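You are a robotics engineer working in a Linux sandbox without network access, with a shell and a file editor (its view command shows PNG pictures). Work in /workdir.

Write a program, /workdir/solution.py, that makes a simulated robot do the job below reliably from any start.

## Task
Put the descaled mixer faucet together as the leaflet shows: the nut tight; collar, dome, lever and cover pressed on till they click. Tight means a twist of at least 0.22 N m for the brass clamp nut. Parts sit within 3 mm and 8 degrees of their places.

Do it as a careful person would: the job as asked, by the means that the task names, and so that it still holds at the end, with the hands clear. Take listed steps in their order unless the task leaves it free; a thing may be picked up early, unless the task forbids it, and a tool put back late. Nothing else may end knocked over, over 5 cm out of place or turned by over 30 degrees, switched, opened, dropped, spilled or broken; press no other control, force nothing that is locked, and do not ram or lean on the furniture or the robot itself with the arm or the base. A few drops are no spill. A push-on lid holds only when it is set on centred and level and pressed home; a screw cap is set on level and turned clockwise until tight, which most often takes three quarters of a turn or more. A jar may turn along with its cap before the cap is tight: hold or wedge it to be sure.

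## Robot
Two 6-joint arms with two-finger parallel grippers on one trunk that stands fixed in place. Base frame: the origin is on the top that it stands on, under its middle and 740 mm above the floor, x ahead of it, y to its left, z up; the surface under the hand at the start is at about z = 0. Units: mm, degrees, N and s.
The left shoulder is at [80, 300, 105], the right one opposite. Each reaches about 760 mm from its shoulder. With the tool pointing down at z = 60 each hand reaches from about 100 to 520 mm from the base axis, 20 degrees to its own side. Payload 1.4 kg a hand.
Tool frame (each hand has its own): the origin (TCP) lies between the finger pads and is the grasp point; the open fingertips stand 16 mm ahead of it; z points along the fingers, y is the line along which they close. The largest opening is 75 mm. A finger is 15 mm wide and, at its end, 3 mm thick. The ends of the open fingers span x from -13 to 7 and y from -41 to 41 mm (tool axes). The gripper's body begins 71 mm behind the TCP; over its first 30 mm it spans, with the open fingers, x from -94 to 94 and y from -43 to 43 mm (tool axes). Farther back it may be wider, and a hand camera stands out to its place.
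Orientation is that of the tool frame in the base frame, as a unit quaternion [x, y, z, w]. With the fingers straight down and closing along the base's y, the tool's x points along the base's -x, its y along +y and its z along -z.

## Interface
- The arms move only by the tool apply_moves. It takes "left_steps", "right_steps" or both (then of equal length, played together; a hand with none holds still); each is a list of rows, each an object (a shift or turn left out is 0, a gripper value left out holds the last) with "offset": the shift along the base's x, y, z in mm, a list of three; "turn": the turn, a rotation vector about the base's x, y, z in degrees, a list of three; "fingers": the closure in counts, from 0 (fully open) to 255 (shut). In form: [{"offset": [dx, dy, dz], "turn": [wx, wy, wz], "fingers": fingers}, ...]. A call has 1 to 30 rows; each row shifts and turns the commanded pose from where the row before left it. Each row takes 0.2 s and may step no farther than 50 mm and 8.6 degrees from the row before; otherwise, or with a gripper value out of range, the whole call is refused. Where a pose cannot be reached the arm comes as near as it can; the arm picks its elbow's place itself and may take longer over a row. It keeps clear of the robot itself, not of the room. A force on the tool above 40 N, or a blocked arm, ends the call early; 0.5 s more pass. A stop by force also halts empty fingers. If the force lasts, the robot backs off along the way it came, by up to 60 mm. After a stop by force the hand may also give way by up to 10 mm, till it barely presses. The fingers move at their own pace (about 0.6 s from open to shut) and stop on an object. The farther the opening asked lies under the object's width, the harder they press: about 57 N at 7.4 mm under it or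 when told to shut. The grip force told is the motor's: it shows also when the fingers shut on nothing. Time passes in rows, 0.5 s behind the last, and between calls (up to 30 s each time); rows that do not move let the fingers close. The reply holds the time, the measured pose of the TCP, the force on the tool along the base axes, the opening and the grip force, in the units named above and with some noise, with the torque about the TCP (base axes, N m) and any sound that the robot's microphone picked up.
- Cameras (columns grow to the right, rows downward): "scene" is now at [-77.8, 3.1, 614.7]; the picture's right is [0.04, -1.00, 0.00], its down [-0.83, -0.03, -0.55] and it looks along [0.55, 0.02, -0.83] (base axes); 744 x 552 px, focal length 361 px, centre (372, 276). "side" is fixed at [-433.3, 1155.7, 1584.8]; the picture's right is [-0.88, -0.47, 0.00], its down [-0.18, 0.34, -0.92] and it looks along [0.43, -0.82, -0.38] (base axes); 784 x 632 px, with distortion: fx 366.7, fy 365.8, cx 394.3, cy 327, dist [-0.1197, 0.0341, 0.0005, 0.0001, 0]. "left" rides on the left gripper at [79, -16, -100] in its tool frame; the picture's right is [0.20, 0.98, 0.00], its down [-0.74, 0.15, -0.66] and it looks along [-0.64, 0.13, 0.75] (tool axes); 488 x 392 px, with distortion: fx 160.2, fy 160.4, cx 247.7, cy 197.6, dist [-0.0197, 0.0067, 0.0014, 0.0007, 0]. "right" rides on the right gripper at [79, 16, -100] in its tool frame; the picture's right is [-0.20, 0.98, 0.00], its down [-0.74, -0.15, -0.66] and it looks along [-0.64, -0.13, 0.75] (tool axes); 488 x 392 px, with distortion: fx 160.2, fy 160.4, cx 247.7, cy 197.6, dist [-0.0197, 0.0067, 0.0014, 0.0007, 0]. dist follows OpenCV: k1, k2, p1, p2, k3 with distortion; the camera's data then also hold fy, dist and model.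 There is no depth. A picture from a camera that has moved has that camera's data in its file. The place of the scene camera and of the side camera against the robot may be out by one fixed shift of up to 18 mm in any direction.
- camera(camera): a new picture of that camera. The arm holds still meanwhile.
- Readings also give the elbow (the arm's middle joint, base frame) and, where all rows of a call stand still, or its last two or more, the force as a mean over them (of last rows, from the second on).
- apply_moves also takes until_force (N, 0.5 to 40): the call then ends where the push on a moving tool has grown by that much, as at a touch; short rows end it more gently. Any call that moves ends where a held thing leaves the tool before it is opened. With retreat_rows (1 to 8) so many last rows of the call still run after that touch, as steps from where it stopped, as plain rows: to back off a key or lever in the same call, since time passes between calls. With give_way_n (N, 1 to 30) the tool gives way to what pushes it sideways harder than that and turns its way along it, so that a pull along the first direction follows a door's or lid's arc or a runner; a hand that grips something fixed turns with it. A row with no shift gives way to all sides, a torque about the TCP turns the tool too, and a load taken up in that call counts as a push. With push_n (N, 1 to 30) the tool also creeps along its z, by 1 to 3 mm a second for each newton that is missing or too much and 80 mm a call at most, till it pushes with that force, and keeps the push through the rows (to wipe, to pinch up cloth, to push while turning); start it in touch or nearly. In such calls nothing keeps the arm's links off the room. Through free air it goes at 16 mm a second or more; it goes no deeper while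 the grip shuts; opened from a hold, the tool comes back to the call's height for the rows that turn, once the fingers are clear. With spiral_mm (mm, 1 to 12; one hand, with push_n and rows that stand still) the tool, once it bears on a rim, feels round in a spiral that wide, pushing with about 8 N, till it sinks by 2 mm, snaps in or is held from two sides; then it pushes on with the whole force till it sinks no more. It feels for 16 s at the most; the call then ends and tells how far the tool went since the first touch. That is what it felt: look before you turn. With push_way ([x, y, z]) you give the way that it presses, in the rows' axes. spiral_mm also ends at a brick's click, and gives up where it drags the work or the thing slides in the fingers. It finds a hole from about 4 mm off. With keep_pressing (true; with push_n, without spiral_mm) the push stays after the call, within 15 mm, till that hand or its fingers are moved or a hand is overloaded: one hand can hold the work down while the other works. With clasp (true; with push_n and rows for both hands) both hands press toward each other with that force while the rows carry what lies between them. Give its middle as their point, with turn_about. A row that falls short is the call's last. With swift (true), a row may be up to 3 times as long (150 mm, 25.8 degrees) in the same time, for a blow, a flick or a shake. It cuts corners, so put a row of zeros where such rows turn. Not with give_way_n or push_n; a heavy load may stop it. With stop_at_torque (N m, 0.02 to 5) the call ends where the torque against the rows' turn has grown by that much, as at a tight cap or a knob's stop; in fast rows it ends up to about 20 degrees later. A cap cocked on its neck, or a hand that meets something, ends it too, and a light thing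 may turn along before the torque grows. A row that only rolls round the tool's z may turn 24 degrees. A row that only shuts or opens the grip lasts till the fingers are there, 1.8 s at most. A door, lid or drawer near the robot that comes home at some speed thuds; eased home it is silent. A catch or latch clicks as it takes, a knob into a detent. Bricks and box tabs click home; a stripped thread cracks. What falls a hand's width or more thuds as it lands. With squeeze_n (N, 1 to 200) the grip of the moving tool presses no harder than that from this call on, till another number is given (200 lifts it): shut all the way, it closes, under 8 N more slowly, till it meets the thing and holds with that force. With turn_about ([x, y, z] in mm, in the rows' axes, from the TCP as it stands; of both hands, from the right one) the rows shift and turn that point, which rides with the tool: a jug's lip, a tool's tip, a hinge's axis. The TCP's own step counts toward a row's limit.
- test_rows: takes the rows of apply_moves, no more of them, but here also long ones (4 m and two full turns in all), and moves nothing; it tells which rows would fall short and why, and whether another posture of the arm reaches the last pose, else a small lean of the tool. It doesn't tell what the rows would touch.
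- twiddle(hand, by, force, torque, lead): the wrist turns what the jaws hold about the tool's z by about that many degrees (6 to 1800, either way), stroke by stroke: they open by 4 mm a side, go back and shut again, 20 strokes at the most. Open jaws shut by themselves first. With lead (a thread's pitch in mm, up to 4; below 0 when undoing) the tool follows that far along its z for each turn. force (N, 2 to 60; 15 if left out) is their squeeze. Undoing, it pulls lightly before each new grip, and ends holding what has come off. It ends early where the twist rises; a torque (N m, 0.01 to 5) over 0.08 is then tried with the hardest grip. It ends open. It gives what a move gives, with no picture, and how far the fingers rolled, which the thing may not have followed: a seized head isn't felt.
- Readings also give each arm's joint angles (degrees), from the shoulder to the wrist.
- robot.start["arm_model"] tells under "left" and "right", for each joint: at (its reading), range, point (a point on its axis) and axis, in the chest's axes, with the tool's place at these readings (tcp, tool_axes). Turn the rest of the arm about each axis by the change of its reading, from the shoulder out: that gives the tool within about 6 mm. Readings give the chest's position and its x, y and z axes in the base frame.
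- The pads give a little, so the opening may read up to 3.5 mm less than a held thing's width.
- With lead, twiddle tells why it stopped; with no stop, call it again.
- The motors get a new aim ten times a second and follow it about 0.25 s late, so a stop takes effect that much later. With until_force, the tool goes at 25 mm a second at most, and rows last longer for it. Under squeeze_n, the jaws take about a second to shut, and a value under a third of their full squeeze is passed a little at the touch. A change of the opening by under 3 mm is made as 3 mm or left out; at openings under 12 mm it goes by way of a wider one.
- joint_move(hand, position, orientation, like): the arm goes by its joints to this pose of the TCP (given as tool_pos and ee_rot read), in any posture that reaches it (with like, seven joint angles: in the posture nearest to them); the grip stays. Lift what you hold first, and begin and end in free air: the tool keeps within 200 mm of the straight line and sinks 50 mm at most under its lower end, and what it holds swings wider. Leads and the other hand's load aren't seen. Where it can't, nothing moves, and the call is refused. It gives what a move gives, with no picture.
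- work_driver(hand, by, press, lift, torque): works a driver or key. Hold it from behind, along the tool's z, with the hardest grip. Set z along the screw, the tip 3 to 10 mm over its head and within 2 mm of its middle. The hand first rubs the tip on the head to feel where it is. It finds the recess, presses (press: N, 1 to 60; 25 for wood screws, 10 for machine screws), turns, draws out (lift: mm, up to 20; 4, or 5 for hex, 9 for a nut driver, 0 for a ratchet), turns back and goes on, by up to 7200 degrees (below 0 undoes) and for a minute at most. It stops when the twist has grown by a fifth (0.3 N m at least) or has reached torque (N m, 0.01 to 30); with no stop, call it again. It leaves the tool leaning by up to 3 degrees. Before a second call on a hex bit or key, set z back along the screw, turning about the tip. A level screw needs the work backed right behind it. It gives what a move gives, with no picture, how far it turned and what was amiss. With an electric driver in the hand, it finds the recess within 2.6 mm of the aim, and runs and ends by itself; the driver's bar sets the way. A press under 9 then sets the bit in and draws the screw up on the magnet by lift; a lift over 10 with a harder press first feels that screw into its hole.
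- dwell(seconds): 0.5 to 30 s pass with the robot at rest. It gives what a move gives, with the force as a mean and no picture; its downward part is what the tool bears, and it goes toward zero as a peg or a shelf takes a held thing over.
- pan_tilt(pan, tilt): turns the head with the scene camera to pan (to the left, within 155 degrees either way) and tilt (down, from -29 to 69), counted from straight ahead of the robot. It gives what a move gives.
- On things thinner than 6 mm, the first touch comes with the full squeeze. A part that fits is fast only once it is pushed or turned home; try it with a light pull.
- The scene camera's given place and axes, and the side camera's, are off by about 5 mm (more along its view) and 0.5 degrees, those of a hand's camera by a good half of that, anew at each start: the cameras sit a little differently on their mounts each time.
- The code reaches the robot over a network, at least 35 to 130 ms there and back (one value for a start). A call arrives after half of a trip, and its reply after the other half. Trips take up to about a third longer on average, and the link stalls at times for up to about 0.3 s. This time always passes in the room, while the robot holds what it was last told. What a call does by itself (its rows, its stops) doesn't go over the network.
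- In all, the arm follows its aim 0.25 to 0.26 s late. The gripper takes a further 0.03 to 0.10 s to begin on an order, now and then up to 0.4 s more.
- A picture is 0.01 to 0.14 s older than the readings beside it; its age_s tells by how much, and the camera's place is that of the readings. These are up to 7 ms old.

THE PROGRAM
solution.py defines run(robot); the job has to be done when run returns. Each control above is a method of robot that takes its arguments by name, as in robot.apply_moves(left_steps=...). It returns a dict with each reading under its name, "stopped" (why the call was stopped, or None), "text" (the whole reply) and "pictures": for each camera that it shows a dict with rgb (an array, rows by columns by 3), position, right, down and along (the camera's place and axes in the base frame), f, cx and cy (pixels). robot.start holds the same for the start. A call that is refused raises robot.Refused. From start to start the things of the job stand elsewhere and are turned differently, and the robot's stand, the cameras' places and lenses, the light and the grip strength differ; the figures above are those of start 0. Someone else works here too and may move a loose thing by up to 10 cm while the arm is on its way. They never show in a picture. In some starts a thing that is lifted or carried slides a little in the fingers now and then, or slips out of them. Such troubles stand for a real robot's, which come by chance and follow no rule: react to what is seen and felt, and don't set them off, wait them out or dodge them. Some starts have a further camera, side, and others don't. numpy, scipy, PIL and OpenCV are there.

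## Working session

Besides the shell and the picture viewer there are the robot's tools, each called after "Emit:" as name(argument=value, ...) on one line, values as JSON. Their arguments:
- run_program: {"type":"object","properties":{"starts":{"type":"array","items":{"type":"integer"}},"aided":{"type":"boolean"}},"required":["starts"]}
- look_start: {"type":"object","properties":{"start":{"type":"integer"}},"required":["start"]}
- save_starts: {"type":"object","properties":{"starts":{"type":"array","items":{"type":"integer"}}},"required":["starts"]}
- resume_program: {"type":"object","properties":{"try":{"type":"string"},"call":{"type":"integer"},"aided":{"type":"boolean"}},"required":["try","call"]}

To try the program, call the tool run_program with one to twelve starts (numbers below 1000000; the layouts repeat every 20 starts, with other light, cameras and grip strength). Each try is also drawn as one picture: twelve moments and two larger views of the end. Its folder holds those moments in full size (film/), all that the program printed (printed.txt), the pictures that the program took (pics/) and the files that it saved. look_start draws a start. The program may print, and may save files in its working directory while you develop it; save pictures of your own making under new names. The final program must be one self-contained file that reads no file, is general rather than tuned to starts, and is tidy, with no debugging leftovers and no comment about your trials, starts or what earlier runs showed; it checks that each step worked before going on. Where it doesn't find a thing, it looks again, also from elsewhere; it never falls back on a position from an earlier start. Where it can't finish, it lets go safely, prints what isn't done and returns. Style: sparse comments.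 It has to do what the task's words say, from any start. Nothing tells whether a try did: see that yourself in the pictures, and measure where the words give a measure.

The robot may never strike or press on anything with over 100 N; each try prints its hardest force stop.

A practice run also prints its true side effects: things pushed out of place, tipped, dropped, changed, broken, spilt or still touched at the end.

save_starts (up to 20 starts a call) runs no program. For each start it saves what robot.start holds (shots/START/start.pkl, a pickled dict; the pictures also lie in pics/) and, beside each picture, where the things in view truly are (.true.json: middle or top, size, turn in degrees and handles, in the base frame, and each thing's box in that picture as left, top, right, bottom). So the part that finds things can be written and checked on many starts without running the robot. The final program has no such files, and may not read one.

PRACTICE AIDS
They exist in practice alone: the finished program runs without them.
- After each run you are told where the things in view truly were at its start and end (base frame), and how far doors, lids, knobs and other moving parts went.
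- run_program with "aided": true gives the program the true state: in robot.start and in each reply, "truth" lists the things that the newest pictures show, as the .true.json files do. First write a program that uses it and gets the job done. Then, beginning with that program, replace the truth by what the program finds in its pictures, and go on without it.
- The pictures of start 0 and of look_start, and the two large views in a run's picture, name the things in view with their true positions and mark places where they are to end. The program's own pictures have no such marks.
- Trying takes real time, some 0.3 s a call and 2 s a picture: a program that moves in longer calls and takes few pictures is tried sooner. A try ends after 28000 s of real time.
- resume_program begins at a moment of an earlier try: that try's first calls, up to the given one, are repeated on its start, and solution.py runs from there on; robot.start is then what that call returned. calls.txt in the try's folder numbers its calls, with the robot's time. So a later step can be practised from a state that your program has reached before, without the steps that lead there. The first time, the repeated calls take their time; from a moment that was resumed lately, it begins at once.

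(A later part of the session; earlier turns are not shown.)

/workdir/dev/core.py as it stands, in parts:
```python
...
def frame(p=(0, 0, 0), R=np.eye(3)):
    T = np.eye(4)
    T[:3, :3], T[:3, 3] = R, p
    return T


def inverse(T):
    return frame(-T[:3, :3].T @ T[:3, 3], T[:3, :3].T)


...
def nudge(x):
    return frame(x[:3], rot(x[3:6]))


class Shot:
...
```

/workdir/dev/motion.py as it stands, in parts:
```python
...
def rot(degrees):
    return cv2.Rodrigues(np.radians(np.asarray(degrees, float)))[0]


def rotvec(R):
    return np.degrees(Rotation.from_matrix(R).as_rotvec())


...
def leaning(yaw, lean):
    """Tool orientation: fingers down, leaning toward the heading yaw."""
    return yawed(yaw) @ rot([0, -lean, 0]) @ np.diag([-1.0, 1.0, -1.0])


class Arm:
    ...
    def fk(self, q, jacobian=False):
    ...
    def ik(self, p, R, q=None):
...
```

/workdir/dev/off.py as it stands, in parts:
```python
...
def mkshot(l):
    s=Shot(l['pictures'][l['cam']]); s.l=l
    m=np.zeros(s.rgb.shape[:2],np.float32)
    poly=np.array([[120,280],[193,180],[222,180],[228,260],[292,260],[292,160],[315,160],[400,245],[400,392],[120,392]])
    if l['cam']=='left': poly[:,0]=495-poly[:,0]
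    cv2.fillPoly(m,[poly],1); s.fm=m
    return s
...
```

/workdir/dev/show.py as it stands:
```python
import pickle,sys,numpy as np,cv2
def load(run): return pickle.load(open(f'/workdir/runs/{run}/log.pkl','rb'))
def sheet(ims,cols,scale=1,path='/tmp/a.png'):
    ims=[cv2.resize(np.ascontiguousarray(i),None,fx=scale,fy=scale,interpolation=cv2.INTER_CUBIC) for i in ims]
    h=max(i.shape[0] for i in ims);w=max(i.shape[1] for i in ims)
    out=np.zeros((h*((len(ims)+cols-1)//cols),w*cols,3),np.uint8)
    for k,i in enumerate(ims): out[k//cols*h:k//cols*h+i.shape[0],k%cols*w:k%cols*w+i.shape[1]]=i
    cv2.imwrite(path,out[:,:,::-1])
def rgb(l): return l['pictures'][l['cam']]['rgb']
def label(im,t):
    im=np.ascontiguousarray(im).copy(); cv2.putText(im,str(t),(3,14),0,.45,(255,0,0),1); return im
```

View /tmp/a.png

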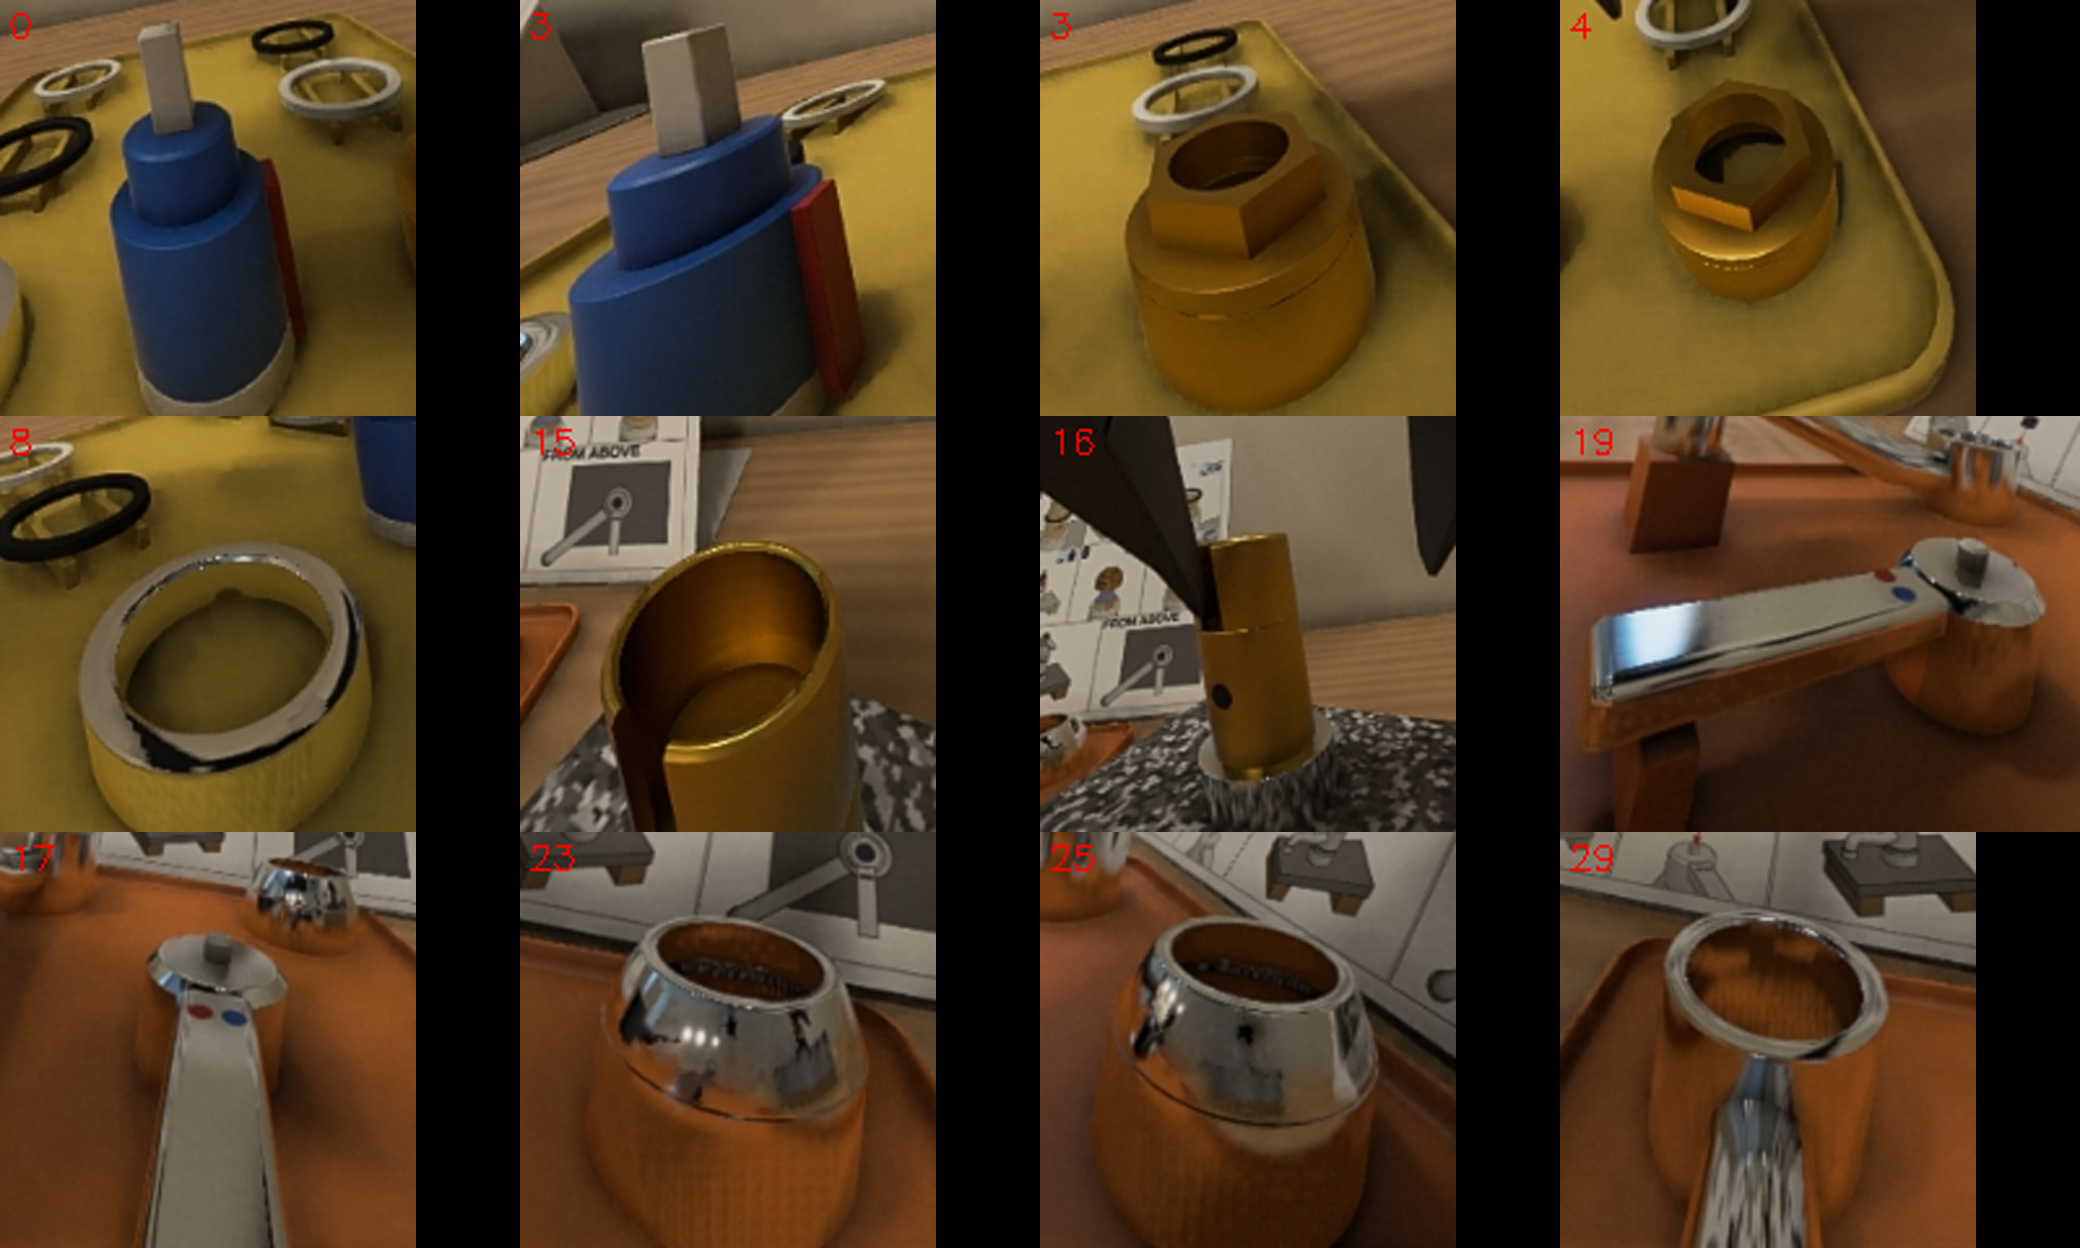

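View /tmp/b.png

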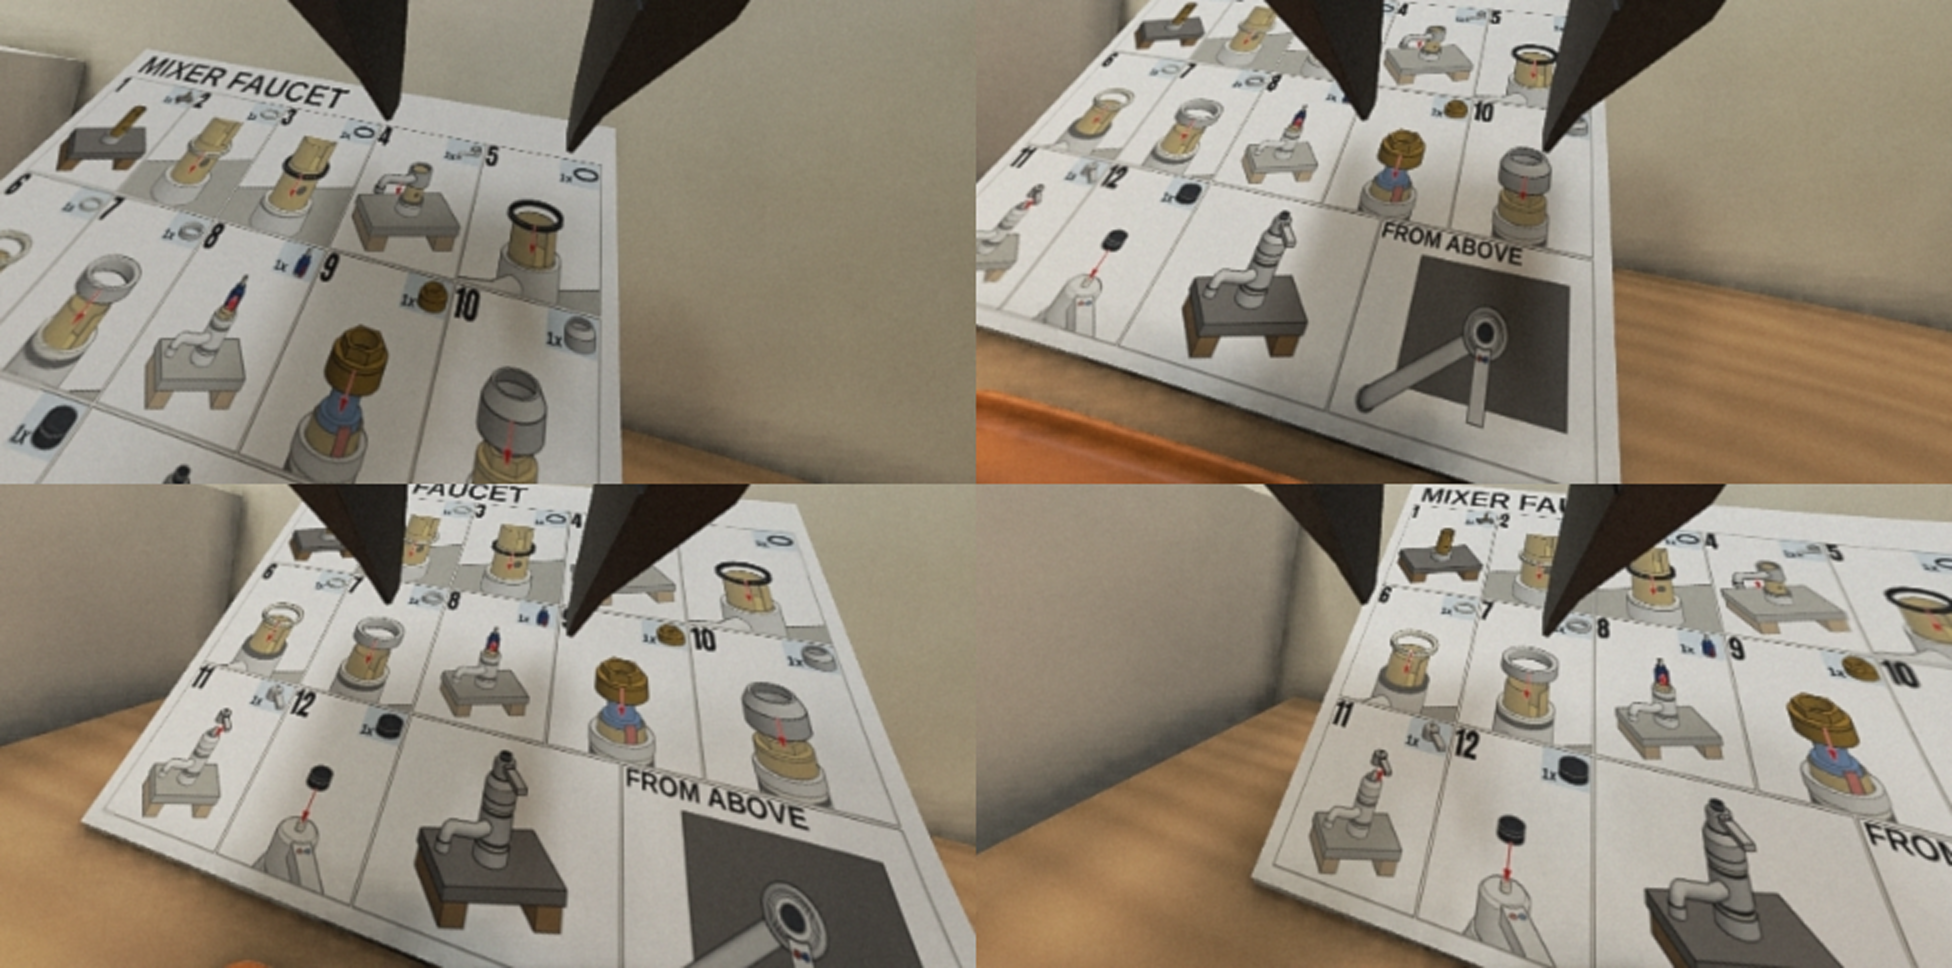

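```bash
cd /workdir/dev; cat > t4.py <<'E'
from t2 import *
S,P=pickle.load(open('poses.pkl','rb'))
class Fake: pass
data=[]
for run in ['006_start15','006_start0','006_start10']:
    d=load(run); rb=Fake(); rb.start=d['start']
    for side in('right','left'):
        a=Arm(rb,side); rows=[]
        for i,l in enumerate(d['log']):
            if l['cam']!=side: continue
            s=mkshot(l); p,R=a.fk(l['q']); M=inverse(frame(p,R))@s.read
            rows.append((l['q'],l['way'],M,P[run,i][0],P[run,i][1],l['tag']))
        data.append((a,rows))
def grav(a,q):
    p,R,J=a.fk(q,True)
    # joint origins
    Rr,t,ax,pt=np.eye(3),np.zeros(3),[],[]
    for axis,point,angle in zip(a.axes,a.points,q-a.rest):
        ax.append(Rr@axis);pt.append(Rr@point+t);turn=rot(axis*angle);t,Rr=t+Rr@(point-turn@point),Rr@turn
    ms=[(1,(pt[1]+pt[2])/2,1.3),(2,(pt[2]+pt[3])/2,.9),(3,(pt[3]+pt[4])/2,.45),(4,pt[5],.35),(5,p-R[:,2]*100,.7)]
    return np.array([sum(np.cross((c-pt[j])/1000,[0,0,-9.81*m])@ax[j] for k,c,m in ms if k>=j) for j in range(6)])
def fit(mode):
    n=len(data)
    def res(x,show=False):
        out=[]
        for k,(a,rows) in enumerate(data):
            y=x[12+k*15:12+k*15+15]
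            for q,way,M,C,qq,tag in rows:
                if qq<.4: continue
                dq=y[:6]+(x[:6]*grav(a,q) if 'g' in mode else 0)+(x[6:12]*way if 'w' in mode else 0)
                Cp=frame(*a.fk(q+dq))@M@nudge(y[6:12]); Cp[:3,3]+=y[12:15]
                e=np.r_[C[:3,3]-Cp[:3,3],rotvec(C[:3,:3]@Cp[:3,:3].T)]
                if show: print(k,tag[:8].ljust(8),round(qq,2),e)
                out.append(e/[1,1,1,.25,.25,.25])
            out.append(y/np.r_[[3]*6,[2]*3,[.4]*3,[.5]*3])
        out.append(x[:12]/1)
        return np.concatenate(out)
    r=least_squares(res,np.zeros(12+15*n),loss='soft_l1')
    print(mode,r.cost,r.x[:12]); return r,res
for m in('','g','gw'): r,res=fit(m)
print(r.x[12:].reshape(-1,15)); res(r.x,True)
print(grav(data[0][0],data[0][1][0][0]),data[0][0].points,data[0][0].axes,data[0][0].range,data[0][1][0][2])
E
time python t4.py
```

```text
 289.57686423123596 [0. 0. 0. 0. 0. 0. 0. 0. 0. 0. 0. 0.]
g 270.3798333419047 [ 0.    0.08  0.06  0.79  0.2   0.02 -0.    0.    0.    0.   -0.   -0.  ]
gw 257.9336764813021 [ 0.    0.08  0.04  0.83  0.01  0.03 -0.15 -0.04 -0.04  0.   -0.12 -0.09]
[[  0.5   -0.44  -0.16  -3.64   1.62  -1.66  -0.77   2.41   2.2    0.36  -0.13  -0.05 -10.39   0.6    0.17]
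 [  0.3   -0.88   0.16  -3.17  -0.21  -0.82  -0.76  -0.95  -4.81  -0.14   0.04   0.16  -9.24  -0.18   0.09]
 [ -1.24   0.13  -0.21   1.93  -2.41  -0.09  -2.08   2.64   1.44   0.19  -0.04   0.16   3.81  -1.2   -0.05]
 [  0.09  -0.8    0.25  -1.23  -0.08  -2.44  -0.6   -0.18  -0.59   0.06   0.04   0.16  -0.42  -0.12   0.04]
 [  0.23  -0.64   0.38  -0.08   2.04  -1.54   3.95  -0.22   3.     0.23   0.04  -0.22   0.21   1.56  -0.01]
 [ -2.22  -0.73   0.32   1.44  -3.86   0.79   3.45   0.86   1.65   0.37  -0.11  -0.52   0.42   0.86  -0.12]]
0 survey   0.74 [-2.8  -0.66 -0.47  0.37 -0.12  0.03]
0 survey2  0.69 [ 0.08  1.01 -0.67  0.01  0.06  0.13]
0 white gl 0.64 [-1.5  -0.74  0.73  0.18 -0.01  0.08]
0 chrome c 0.64 [-0.78 -0.94 -0.19  0.27  0.06  0.06]
0 brass cl 0.65 [-3.36 -1.32 -0.17  0.49  0.16  0.05]
0 post235  0.65 [ 0.73  2.91  0.69 -0.25 -0.14 -0.3 ]
0 post185  0.68 [ 0.21  2.84  0.25 -0.17 -0.31 -0.22]
0 watch    0.67 [ 0.65  2.35  0.16 -0.11 -0.18 -0.03]
0 watch    0.67 [-0.07  0.85  0.47 -0.08  0.03 -0.08]
1 survey   0.71 [-1.24  5.46  0.86 -0.53 -0.27 -0.31]
1 survey2  0.7 [-1.71 -0.62  0.32 -0.14  0.1  -0.11]
1 chrome d 0.57 [-0.92  5.75  3.33 -0.03  0.14  0.19]
1 mixer le 0.56 [-0.43  1.97 -0.13 -0.16 -0.06 -0.03]
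1 grey scr 0.56 [-0.18 -0.35 -2.   -0.06 -0.23 -0.15]
1 post235  0.68 [ 0.21 -1.14 -0.72  0.08 -0.14  0.11]
1 post185  0.7 [ 0.26 -0.96 -0.37  0.26 -0.11  0.04]
1 watch    0.7 [ 0.2  -1.05  1.41  0.26 -0.09  0.33]
1 watch    0.69 [ 0.25 -0.61 -0.46  0.03  0.23  0.04]
2 survey   0.72 [ 1.68  0.18  0.37  0.21 -0.19  0.01]
2 survey2  0.7 [ 0.35 -0.06 -0.01 -0.14  0.03 -0.07]
2 white gl 0.65 [ 1.43  0.78  2.2   0.12 -0.18 -0.03]
2 chrome c 0.66 [ 1.6  -2.21 -0.64 -0.01  0.02 -0.02]
2 brass cl 0.69 [ 3.3   0.36 -0.1   0.24 -0.21  0.09]
2 post235  0.62 [-0.63 -0.55  0.46 -0.14 -0.04 -0.01]
2 post185  0.62 [-1.04 -1.08 -0.06 -0.29 -0.04 -0.05]
2 watch    0.66 [-0.16 -0.87 -0.57 -0.19  0.15 -0.02]
2 watch    0.69 [-0.46 -0.14 -0.9  -0.02  0.01  0.05]
3 survey   0.62 [-0.73 -0.42  1.94 -0.19  0.15  0.12]
3 survey2  0.7 [-0.61 -0.58 -0.07  0.1  -0.04  0.07]
3 chrome d 0.57 [ 5.14  4.37 -1.02 -0.73  0.51 -0.75]
3 mixer le 0.5 [-0.56  2.11 -1.74 -0.4  -0.45 -0.21]
3 grey scr 0.52 [-0.3   1.7  -2.48 -0.11 -0.24 -0.12]
3 post235  0.68 [ 0.16 -0.61  0.52  0.14 -0.11  0.11]
3 post185  0.7 [ 0.38 -0.76  0.45  0.25 -0.04  0.15]
3 watch    0.7 [-0.22 -0.93  0.68  0.24 -0.05  0.12]
3 watch    0.69 [-0.92 -0.57  0.45  0.06 -0.06  0.06]
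4 survey   0.75 [-2.32  0.7  -0.78  0.35 -0.17  0.01]
4 survey2  0.72 [ 0.05  0.22 -0.5  -0.2   0.09  0.  ]
4 white gl 0.65 [ 0.28 -0.01  2.07  0.16 -0.08 -0.09]
4 chrome c 0.64 [ 0.17 -1.14 -0.12  0.07  0.16  0.11]
4 brass cl 0.71 [-0.1   3.34  0.23  0.18  0.05 -0.23]
4 post235  0.63 [ 0.41  0.58 -0.11 -0.15 -0.21  0.01]
4 post185  0.66 [ 0.82  0.09  0.44 -0.1  -0.31 -0.05]
4 watch    0.67 [ 1.63  0.15 -0.45 -0.26  0.11  0.08]
4 watch    0.67 [-0.71  0.19  0.15 -0.06 -0.13  0.09]
5 survey   0.69 [ 3.29 -3.13  1.49  0.05  0.26  0.15]
5 survey2  0.67 [ 0.21  0.38 -0.88  0.04  0.03  0.09]
5 chrome d 0.43 [11.36 10.84 13.04 -2.73  5.97 -1.16]
5 mixer le 0.51 [ 4.84 -0.42 -1.21 -0.16 -0.07 -0.17]
5 grey scr 0.48 [ 4.16  1.34 -2.91 -0.01 -0.29 -0.2 ]
5 post235  0.67 [-2.14  0.23  0.05 -0.03 -0.14  0.21]
5 post185  0.7 [-1.3   0.51 -0.01  0.05 -0.02  0.1 ]
5 watch    0.69 [-0.49  0.89  0.7   0.07  0.26  0.12]
5 watch    0.68 [-0.93 -0.48 -0.62  0.01 -0.23 -0.02]
[ 0.    1.86  4.6   0.38  0.   -0.  ] [[  60.3 -300.1   64. ]
 [  80.3 -299.9  104.9]
 [ 193.1 -298.8  343.6]
 [ 444.5 -296.5  363.8]
 [ 483.8 -296.1  289.7]
 [ 444.2 -295.9  254.5]] [[ 0.    0.    1.  ]
 [-0.01  1.    0.  ]
 [-0.01  1.    0.  ]
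 [-0.01  1.    0.  ]
 [-1.   -0.01  0.  ]
 [-0.    0.02 -1.  ]] [[-148.  173.]
 [ -88.  118.]
 [   2.  175.]
 [ -88.   88.]
 [   2.  178.]
 [-118.  118.]] [[  -0.2    -0.74   -0.64   78.48]
 [   0.98   -0.15   -0.13   16.02]
 [   0.     -0.66    0.75 -100.56]
 [   0.      0.      0.      1.  ]]
real	2m47.470s
user	2m52.624s
sys	0m0.104s
```

```bash
cd /workdir/dev
cat ex3.py | tail -22; cat > /tmp/v.py <<'E'
import sys; sys.path.insert(0,'/workdir/dev')
from show import *
d=load('005_start12'); L=d['log'] if isinstance(d,dict) else d
print([(i,l.get('tag'),l.get('cam')) for i,l in enumerate(L) if 'pictures' in l and l['pictures']])
E
python /tmp/v.py
```

```text
    b.go('left',[310,20,330],ori(-80,70))
    for f in [0,80,180,255]:
        b.call('apply_moves',right_steps=[{'fingers':f}]); print(f,b.last['right_opening'],b.last['right_grasp_force'])
        b.snap('left','hand'); b.snap('right','own')
    b.call('apply_moves',right_steps=[{'fingers':0}])
    b.go('left',[260,60,330],ori(-80,70)); b.snap('left','hand'); b.snap('scene')
    b.go('left',[330,290,250],ori(0,45))
    p=np.array([340,-20,200.]);R=ori(45,30)
    b.go('right',p,R)
    tr=[]
    def rec(r): tr.append((b.cmd['right'],{k:v for k,v in r.items() if k not in('truth','pictures')}))
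    rec(b.last)
    for k in range(3): rec(b.call('dwell',seconds=1))
    for ax in range(3):
        for sgn in [1]*7+[-1]*14+[1]*7:
            p=p+np.eye(3)[ax]*2*sgn
            rec(b.go('right',p,R))
    rng=np.random.default_rng(0)
    for k in range(40):
        rec(b.go('right',p+rng.normal(size=3)*8+[0,0,10],rv(rng.normal(size=3)*2)@R))
    pickle.dump(tr,open('tr.pkl','wb'))
    b.save()
[(0, 'hand', 'left'), (1, 'own', 'right'), (2, 'hand', 'left'), (3, 'own', 'right'), (4, 'hand', 'left'), (5, 'own', 'right'), (6, 'hand', 'left'), (7, 'own', 'right'), (8, 'hand', 'left'), (9, '', 'scene')]
```

```bash
cd /workdir/dev; cat > /tmp/v.py <<'E'
import sys; sys.path.insert(0,'/workdir/dev')
from show import *
d=load('005_start12'); L=d['log'] if isinstance(d,dict) else d
def g(im): return (255*(im/255.)**.55).astype(np.uint8)
def grid(im,x0,y0,w,h,sc):
    o=cv2.resize(g(im[y0:y0+h,x0:x0+w]),None,fx=sc,fy=sc,interpolation=cv2.INTER_CUBIC)
    for x in range(-(-x0//20)*20,x0+w,20):
        cv2.putText(o,str(x),(int((x-x0+.5)*sc)-10,12),0,.4,(255,0,0),1)
        for y in range(-(-y0//20)*20,y0+h,20): cv2.drawMarker(o,(int((x-x0+.5)*sc),int((y-y0+.5)*sc)),(0,255,255),0,5)
    for y in range(-(-y0//20)*20,y0+h,20): cv2.putText(o,str(y),(0,int((y-y0+.5)*sc)+4),0,.4,(255,0,0),1)
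    return o
sheet([grid(rgb(L[1]),120,150,290,200,3),grid(rgb(L[5]),120,150,290,200,3),grid(rgb(L[0]),100,0,290,200,3),grid(rgb(L[8]),100,0,290,200,3)],2)
E
python /tmp/v.py
```

```text
(no output)
```

View /tmp/a.png

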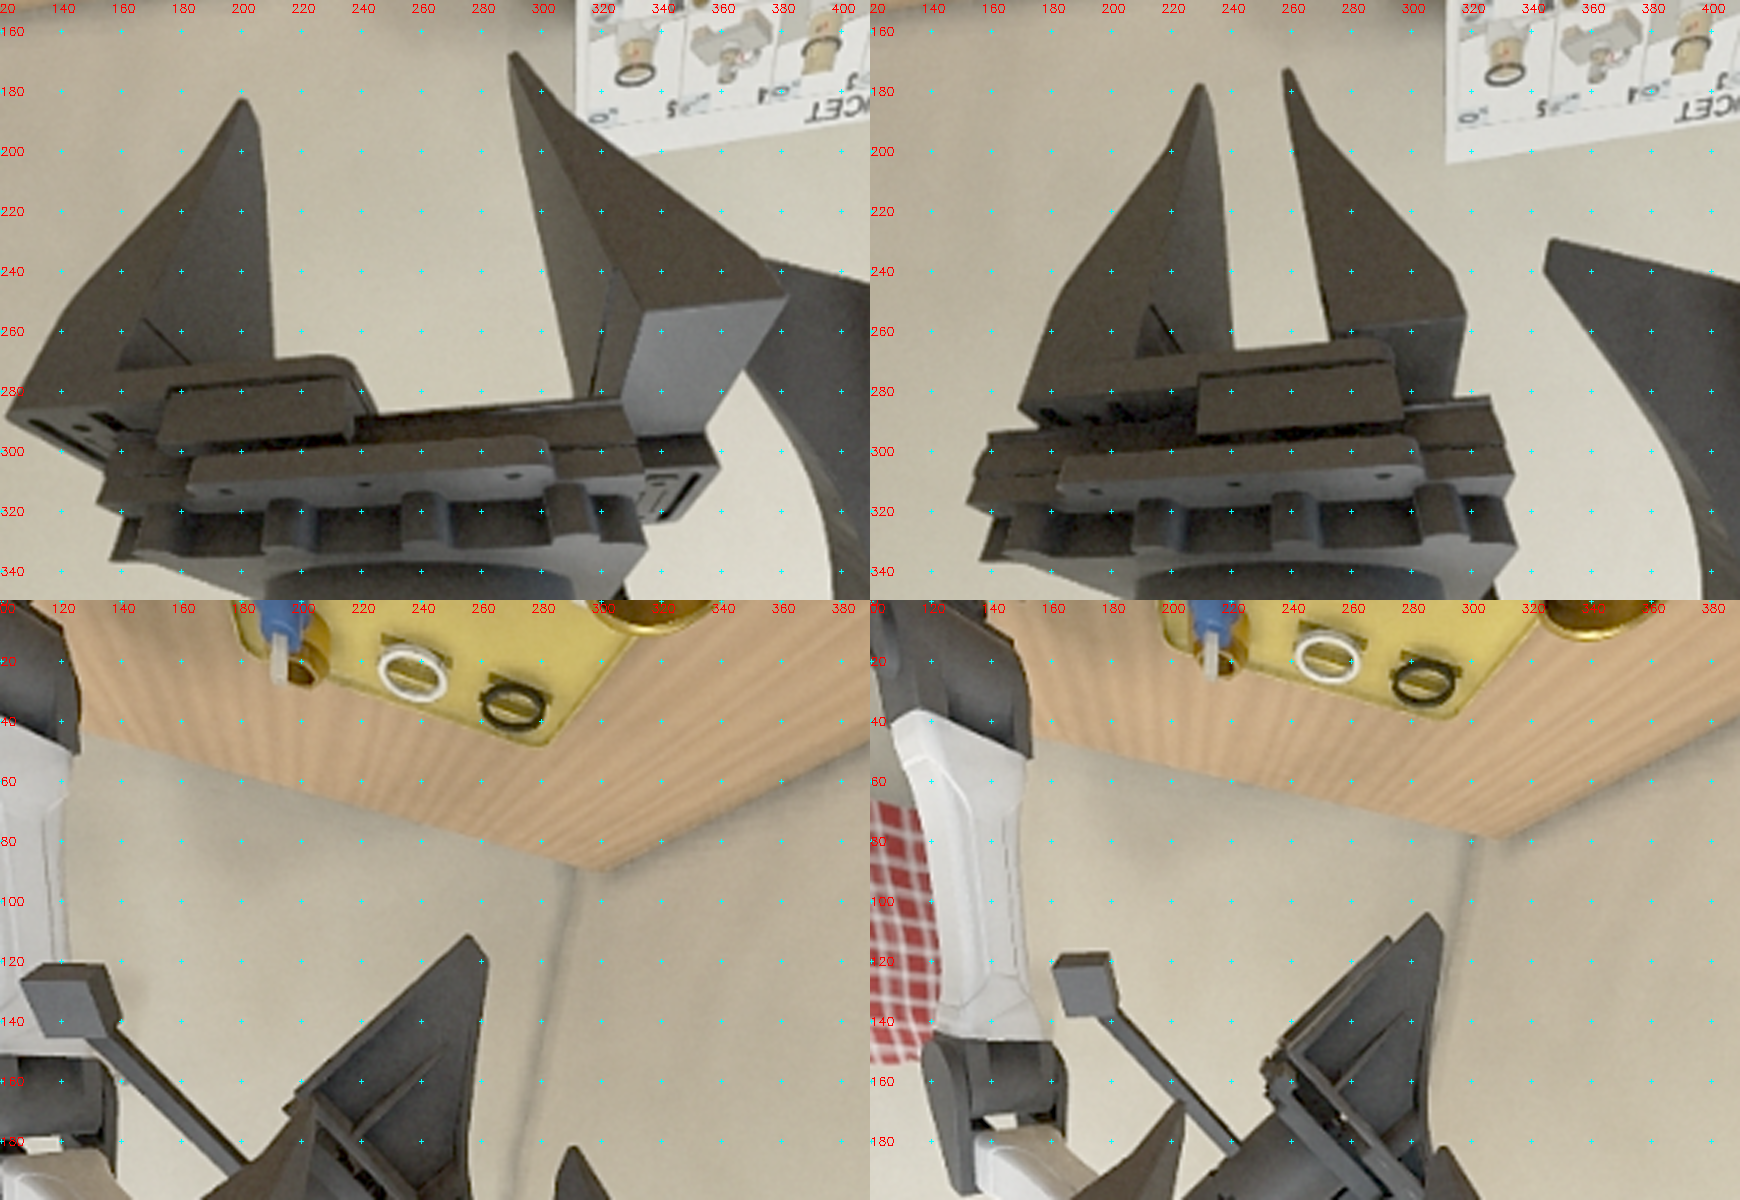

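```bash
cd /workdir/dev; cat > t5.py <<'E'
from off import *
import json
class Fake: pass
d=load('006_start0'); rb=Fake(); rb.start=d['start']; a=Arm(rb,'right')
Rm=np.array([[-0.20,0.98,0],[-0.74,-0.15,-0.66],[-0.64,-0.13,0.75]]).T
for side in('right','left'):
    b=Arm(rb,side); s=Shot(d['start']['pictures'][side]); print(side,(inverse(frame(b.p,b.R))@s.read).round(4).tolist(),s.f,s.centre,s.dist)
s=Shot(d['start']['pictures']['right']); M=inverse(frame(a.p,a.R))@s.read
L=load('005_start12'); L=L['log'] if isinstance(L,dict) else L; s=Shot(L[1]['pictures']['right']); print(s.f,s.centre)
def bp(u,v,y):
    dd=M[:3,:3]@np.r_[(np.array([u,v])-s.centre)/s.f,1]; return M[:3,3]+dd*(y-M[1,3])/dd[1]
for u,v in[(200,182.5),(205.5,190),(208,230),(210.5,268),(180,222),(159,272)]: print(bp(u,v,-37.5))
for u,v in[(290,167),(289,172),(300,230),(311,282),(310,213),(334,253)]: print(bp(u,v,37.5))
print('min lean / max lean with 4deg margin, radial')
for z in(15,80,130,170,200,230,260):
    row=[]
    for r in(200,250,300,350,400,450,500,550,600):
        ok=[]
        for lean in range(0,62,2):
            q=a.ik(np.array([60+r,-300,z]),leaning(0,lean),a.rest)
            if q is not None and min((q-a.range[:,0]).min(),(a.range[:,1]-q).min())>4: ok.append(lean)
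        row.append(f'{r}:{ok[0]}-{ok[-1]}' if ok else f'{r}:--')
    print(z,*row)
for k in range(20):
    T={t['name']:t for t in json.load(open(f'/workdir/shots/{k}/pics/000_scene.true.json'))['things']}
    if 'faucet body' not in T: print(k,'?');continue
    c=T['faucet body']['centre']; print(k,c[:2],T['faucet body']['yaw'],'rL',round(np.hypot(c[0]-60,c[1]-300)),'rR',round(np.hypot(c[0]-60,c[1]+300)),end=' | ')
E
time python t5.py
```

```text
right [[-0.2046, -0.7383, -0.6427, 78.7097], [0.9789, -0.1545, -0.1341, 16.4509], [-0.0003, -0.6565, 0.7543, -100.6093], [0.0, 0.0, 0.0, 1.0]] [160.2 160.4] [247.2 197.1] [-0.02  0.01  0.    0.    0.  ]
left [[0.2041, -0.7391, -0.642, 79.293], [0.9789, 0.1524, 0.1357, -17.1402], [-0.0025, -0.6561, 0.7546, -100.9499], [0.0, 0.0, 0.0, 1.0]] [160.2 160.4] [247.2 197.1] [-0.02  0.01  0.    0.    0.  ]
[160.2 160.4] [247.2 197.1]
[ 10.65 -37.5    6.94]
[  0.08 -37.5   10.03]
[-20.34 -37.5  -18.11]
[-37.91 -37.5  -41.91]
[ 15.  -37.5 -38.7]
[ 15.37 -37.5  -68.18]
[ 3.52 37.5  17.45]
[-5.27 37.5  23.35]
[-36.9   37.5  -17.47]
[-56.18  37.5  -51.41]
[  7.2   37.5  -38.71]
[ 16.58  37.5  -68.32]
min lean / max lean with 4deg margin, radial
15 200:0-48 250:0-54 300:0-60 350:0-60 400:0-60 450:0-60 500:8-60 550:20-60 600:32-60
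80 200:0-60 250:0-60 300:0-60 350:0-60 400:0-60 450:6-60 500:14-60 550:26-60 600:36-60
130 200:0-60 250:0-60 300:0-60 350:0-60 400:6-60 450:12-60 500:20-60 550:30-60 600:42-60
170 200:4-60 250:4-60 300:4-60 350:8-60 400:12-60 450:18-60 500:26-60 550:36-60 600:46-60
200 200:12-60 250:10-60 300:12-60 350:14-60 400:18-60 450:24-60 500:30-60 550:40-60 600:50-60
230 200:20-60 250:18-60 300:18-60 350:20-60 400:22-60 450:28-60 500:36-60 550:44-60 600:54-60
260 200:28-60 250:24-60 300:24-60 350:26-60 400:28-60 450:34-60 500:40-60 550:48-60 600:58-60
0 [335.0, 11.0] -115.0 rL 399 rR 415 | 1 [387.0, -27.0] -80.0 rL 462 rR 426 | 2 [400.0, -20.0] -78.0 rL 467 rR 440 | 3 [302.0, -145.0] -95.0 rL 507 rR 287 | 4 [357.0, -53.0] -82.0 rL 461 rR 386 | 5 [301.0, 66.0] -102.0 rL 336 rR 438 | 6 [318.0, 37.0] -95.0 rL 368 rR 424 | 7 [286.0, -44.0] -104.0 rL 412 rR 341 | 8 [307.0, 65.0] -69.0 rL 341 rR 441 | 9 [350.0, 3.0] -114.0 rL 415 rR 419 | 10 [376.0, -4.0] -85.0 rL 438 rR 433 | 11 [347.0, -35.0] -72.0 rL 441 rR 391 | 12 [354.0, -3.0] -81.0 rL 422 rR 418 | 13 [377.0, 14.0] -111.0 rL 427 rR 446 | 14 [348.0, -3.0] -107.0 rL 418 rR 414 | 15 [368.0, -43.0] -71.0 rL 461 rR 401 | 16 [356.0, 11.0] -81.0 rL 414 rR 429 | 17 [361.0, -31.0] -84.0 rL 447 rR 404 | 18 [378.0, 5.0] -103.0 rL 434 rR 441 | 19 [320.0, -138.0] -85.0 rL 509 rR 306 | 
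real	0m5.281s
user	0m5.268s
sys	0m0.100s
```

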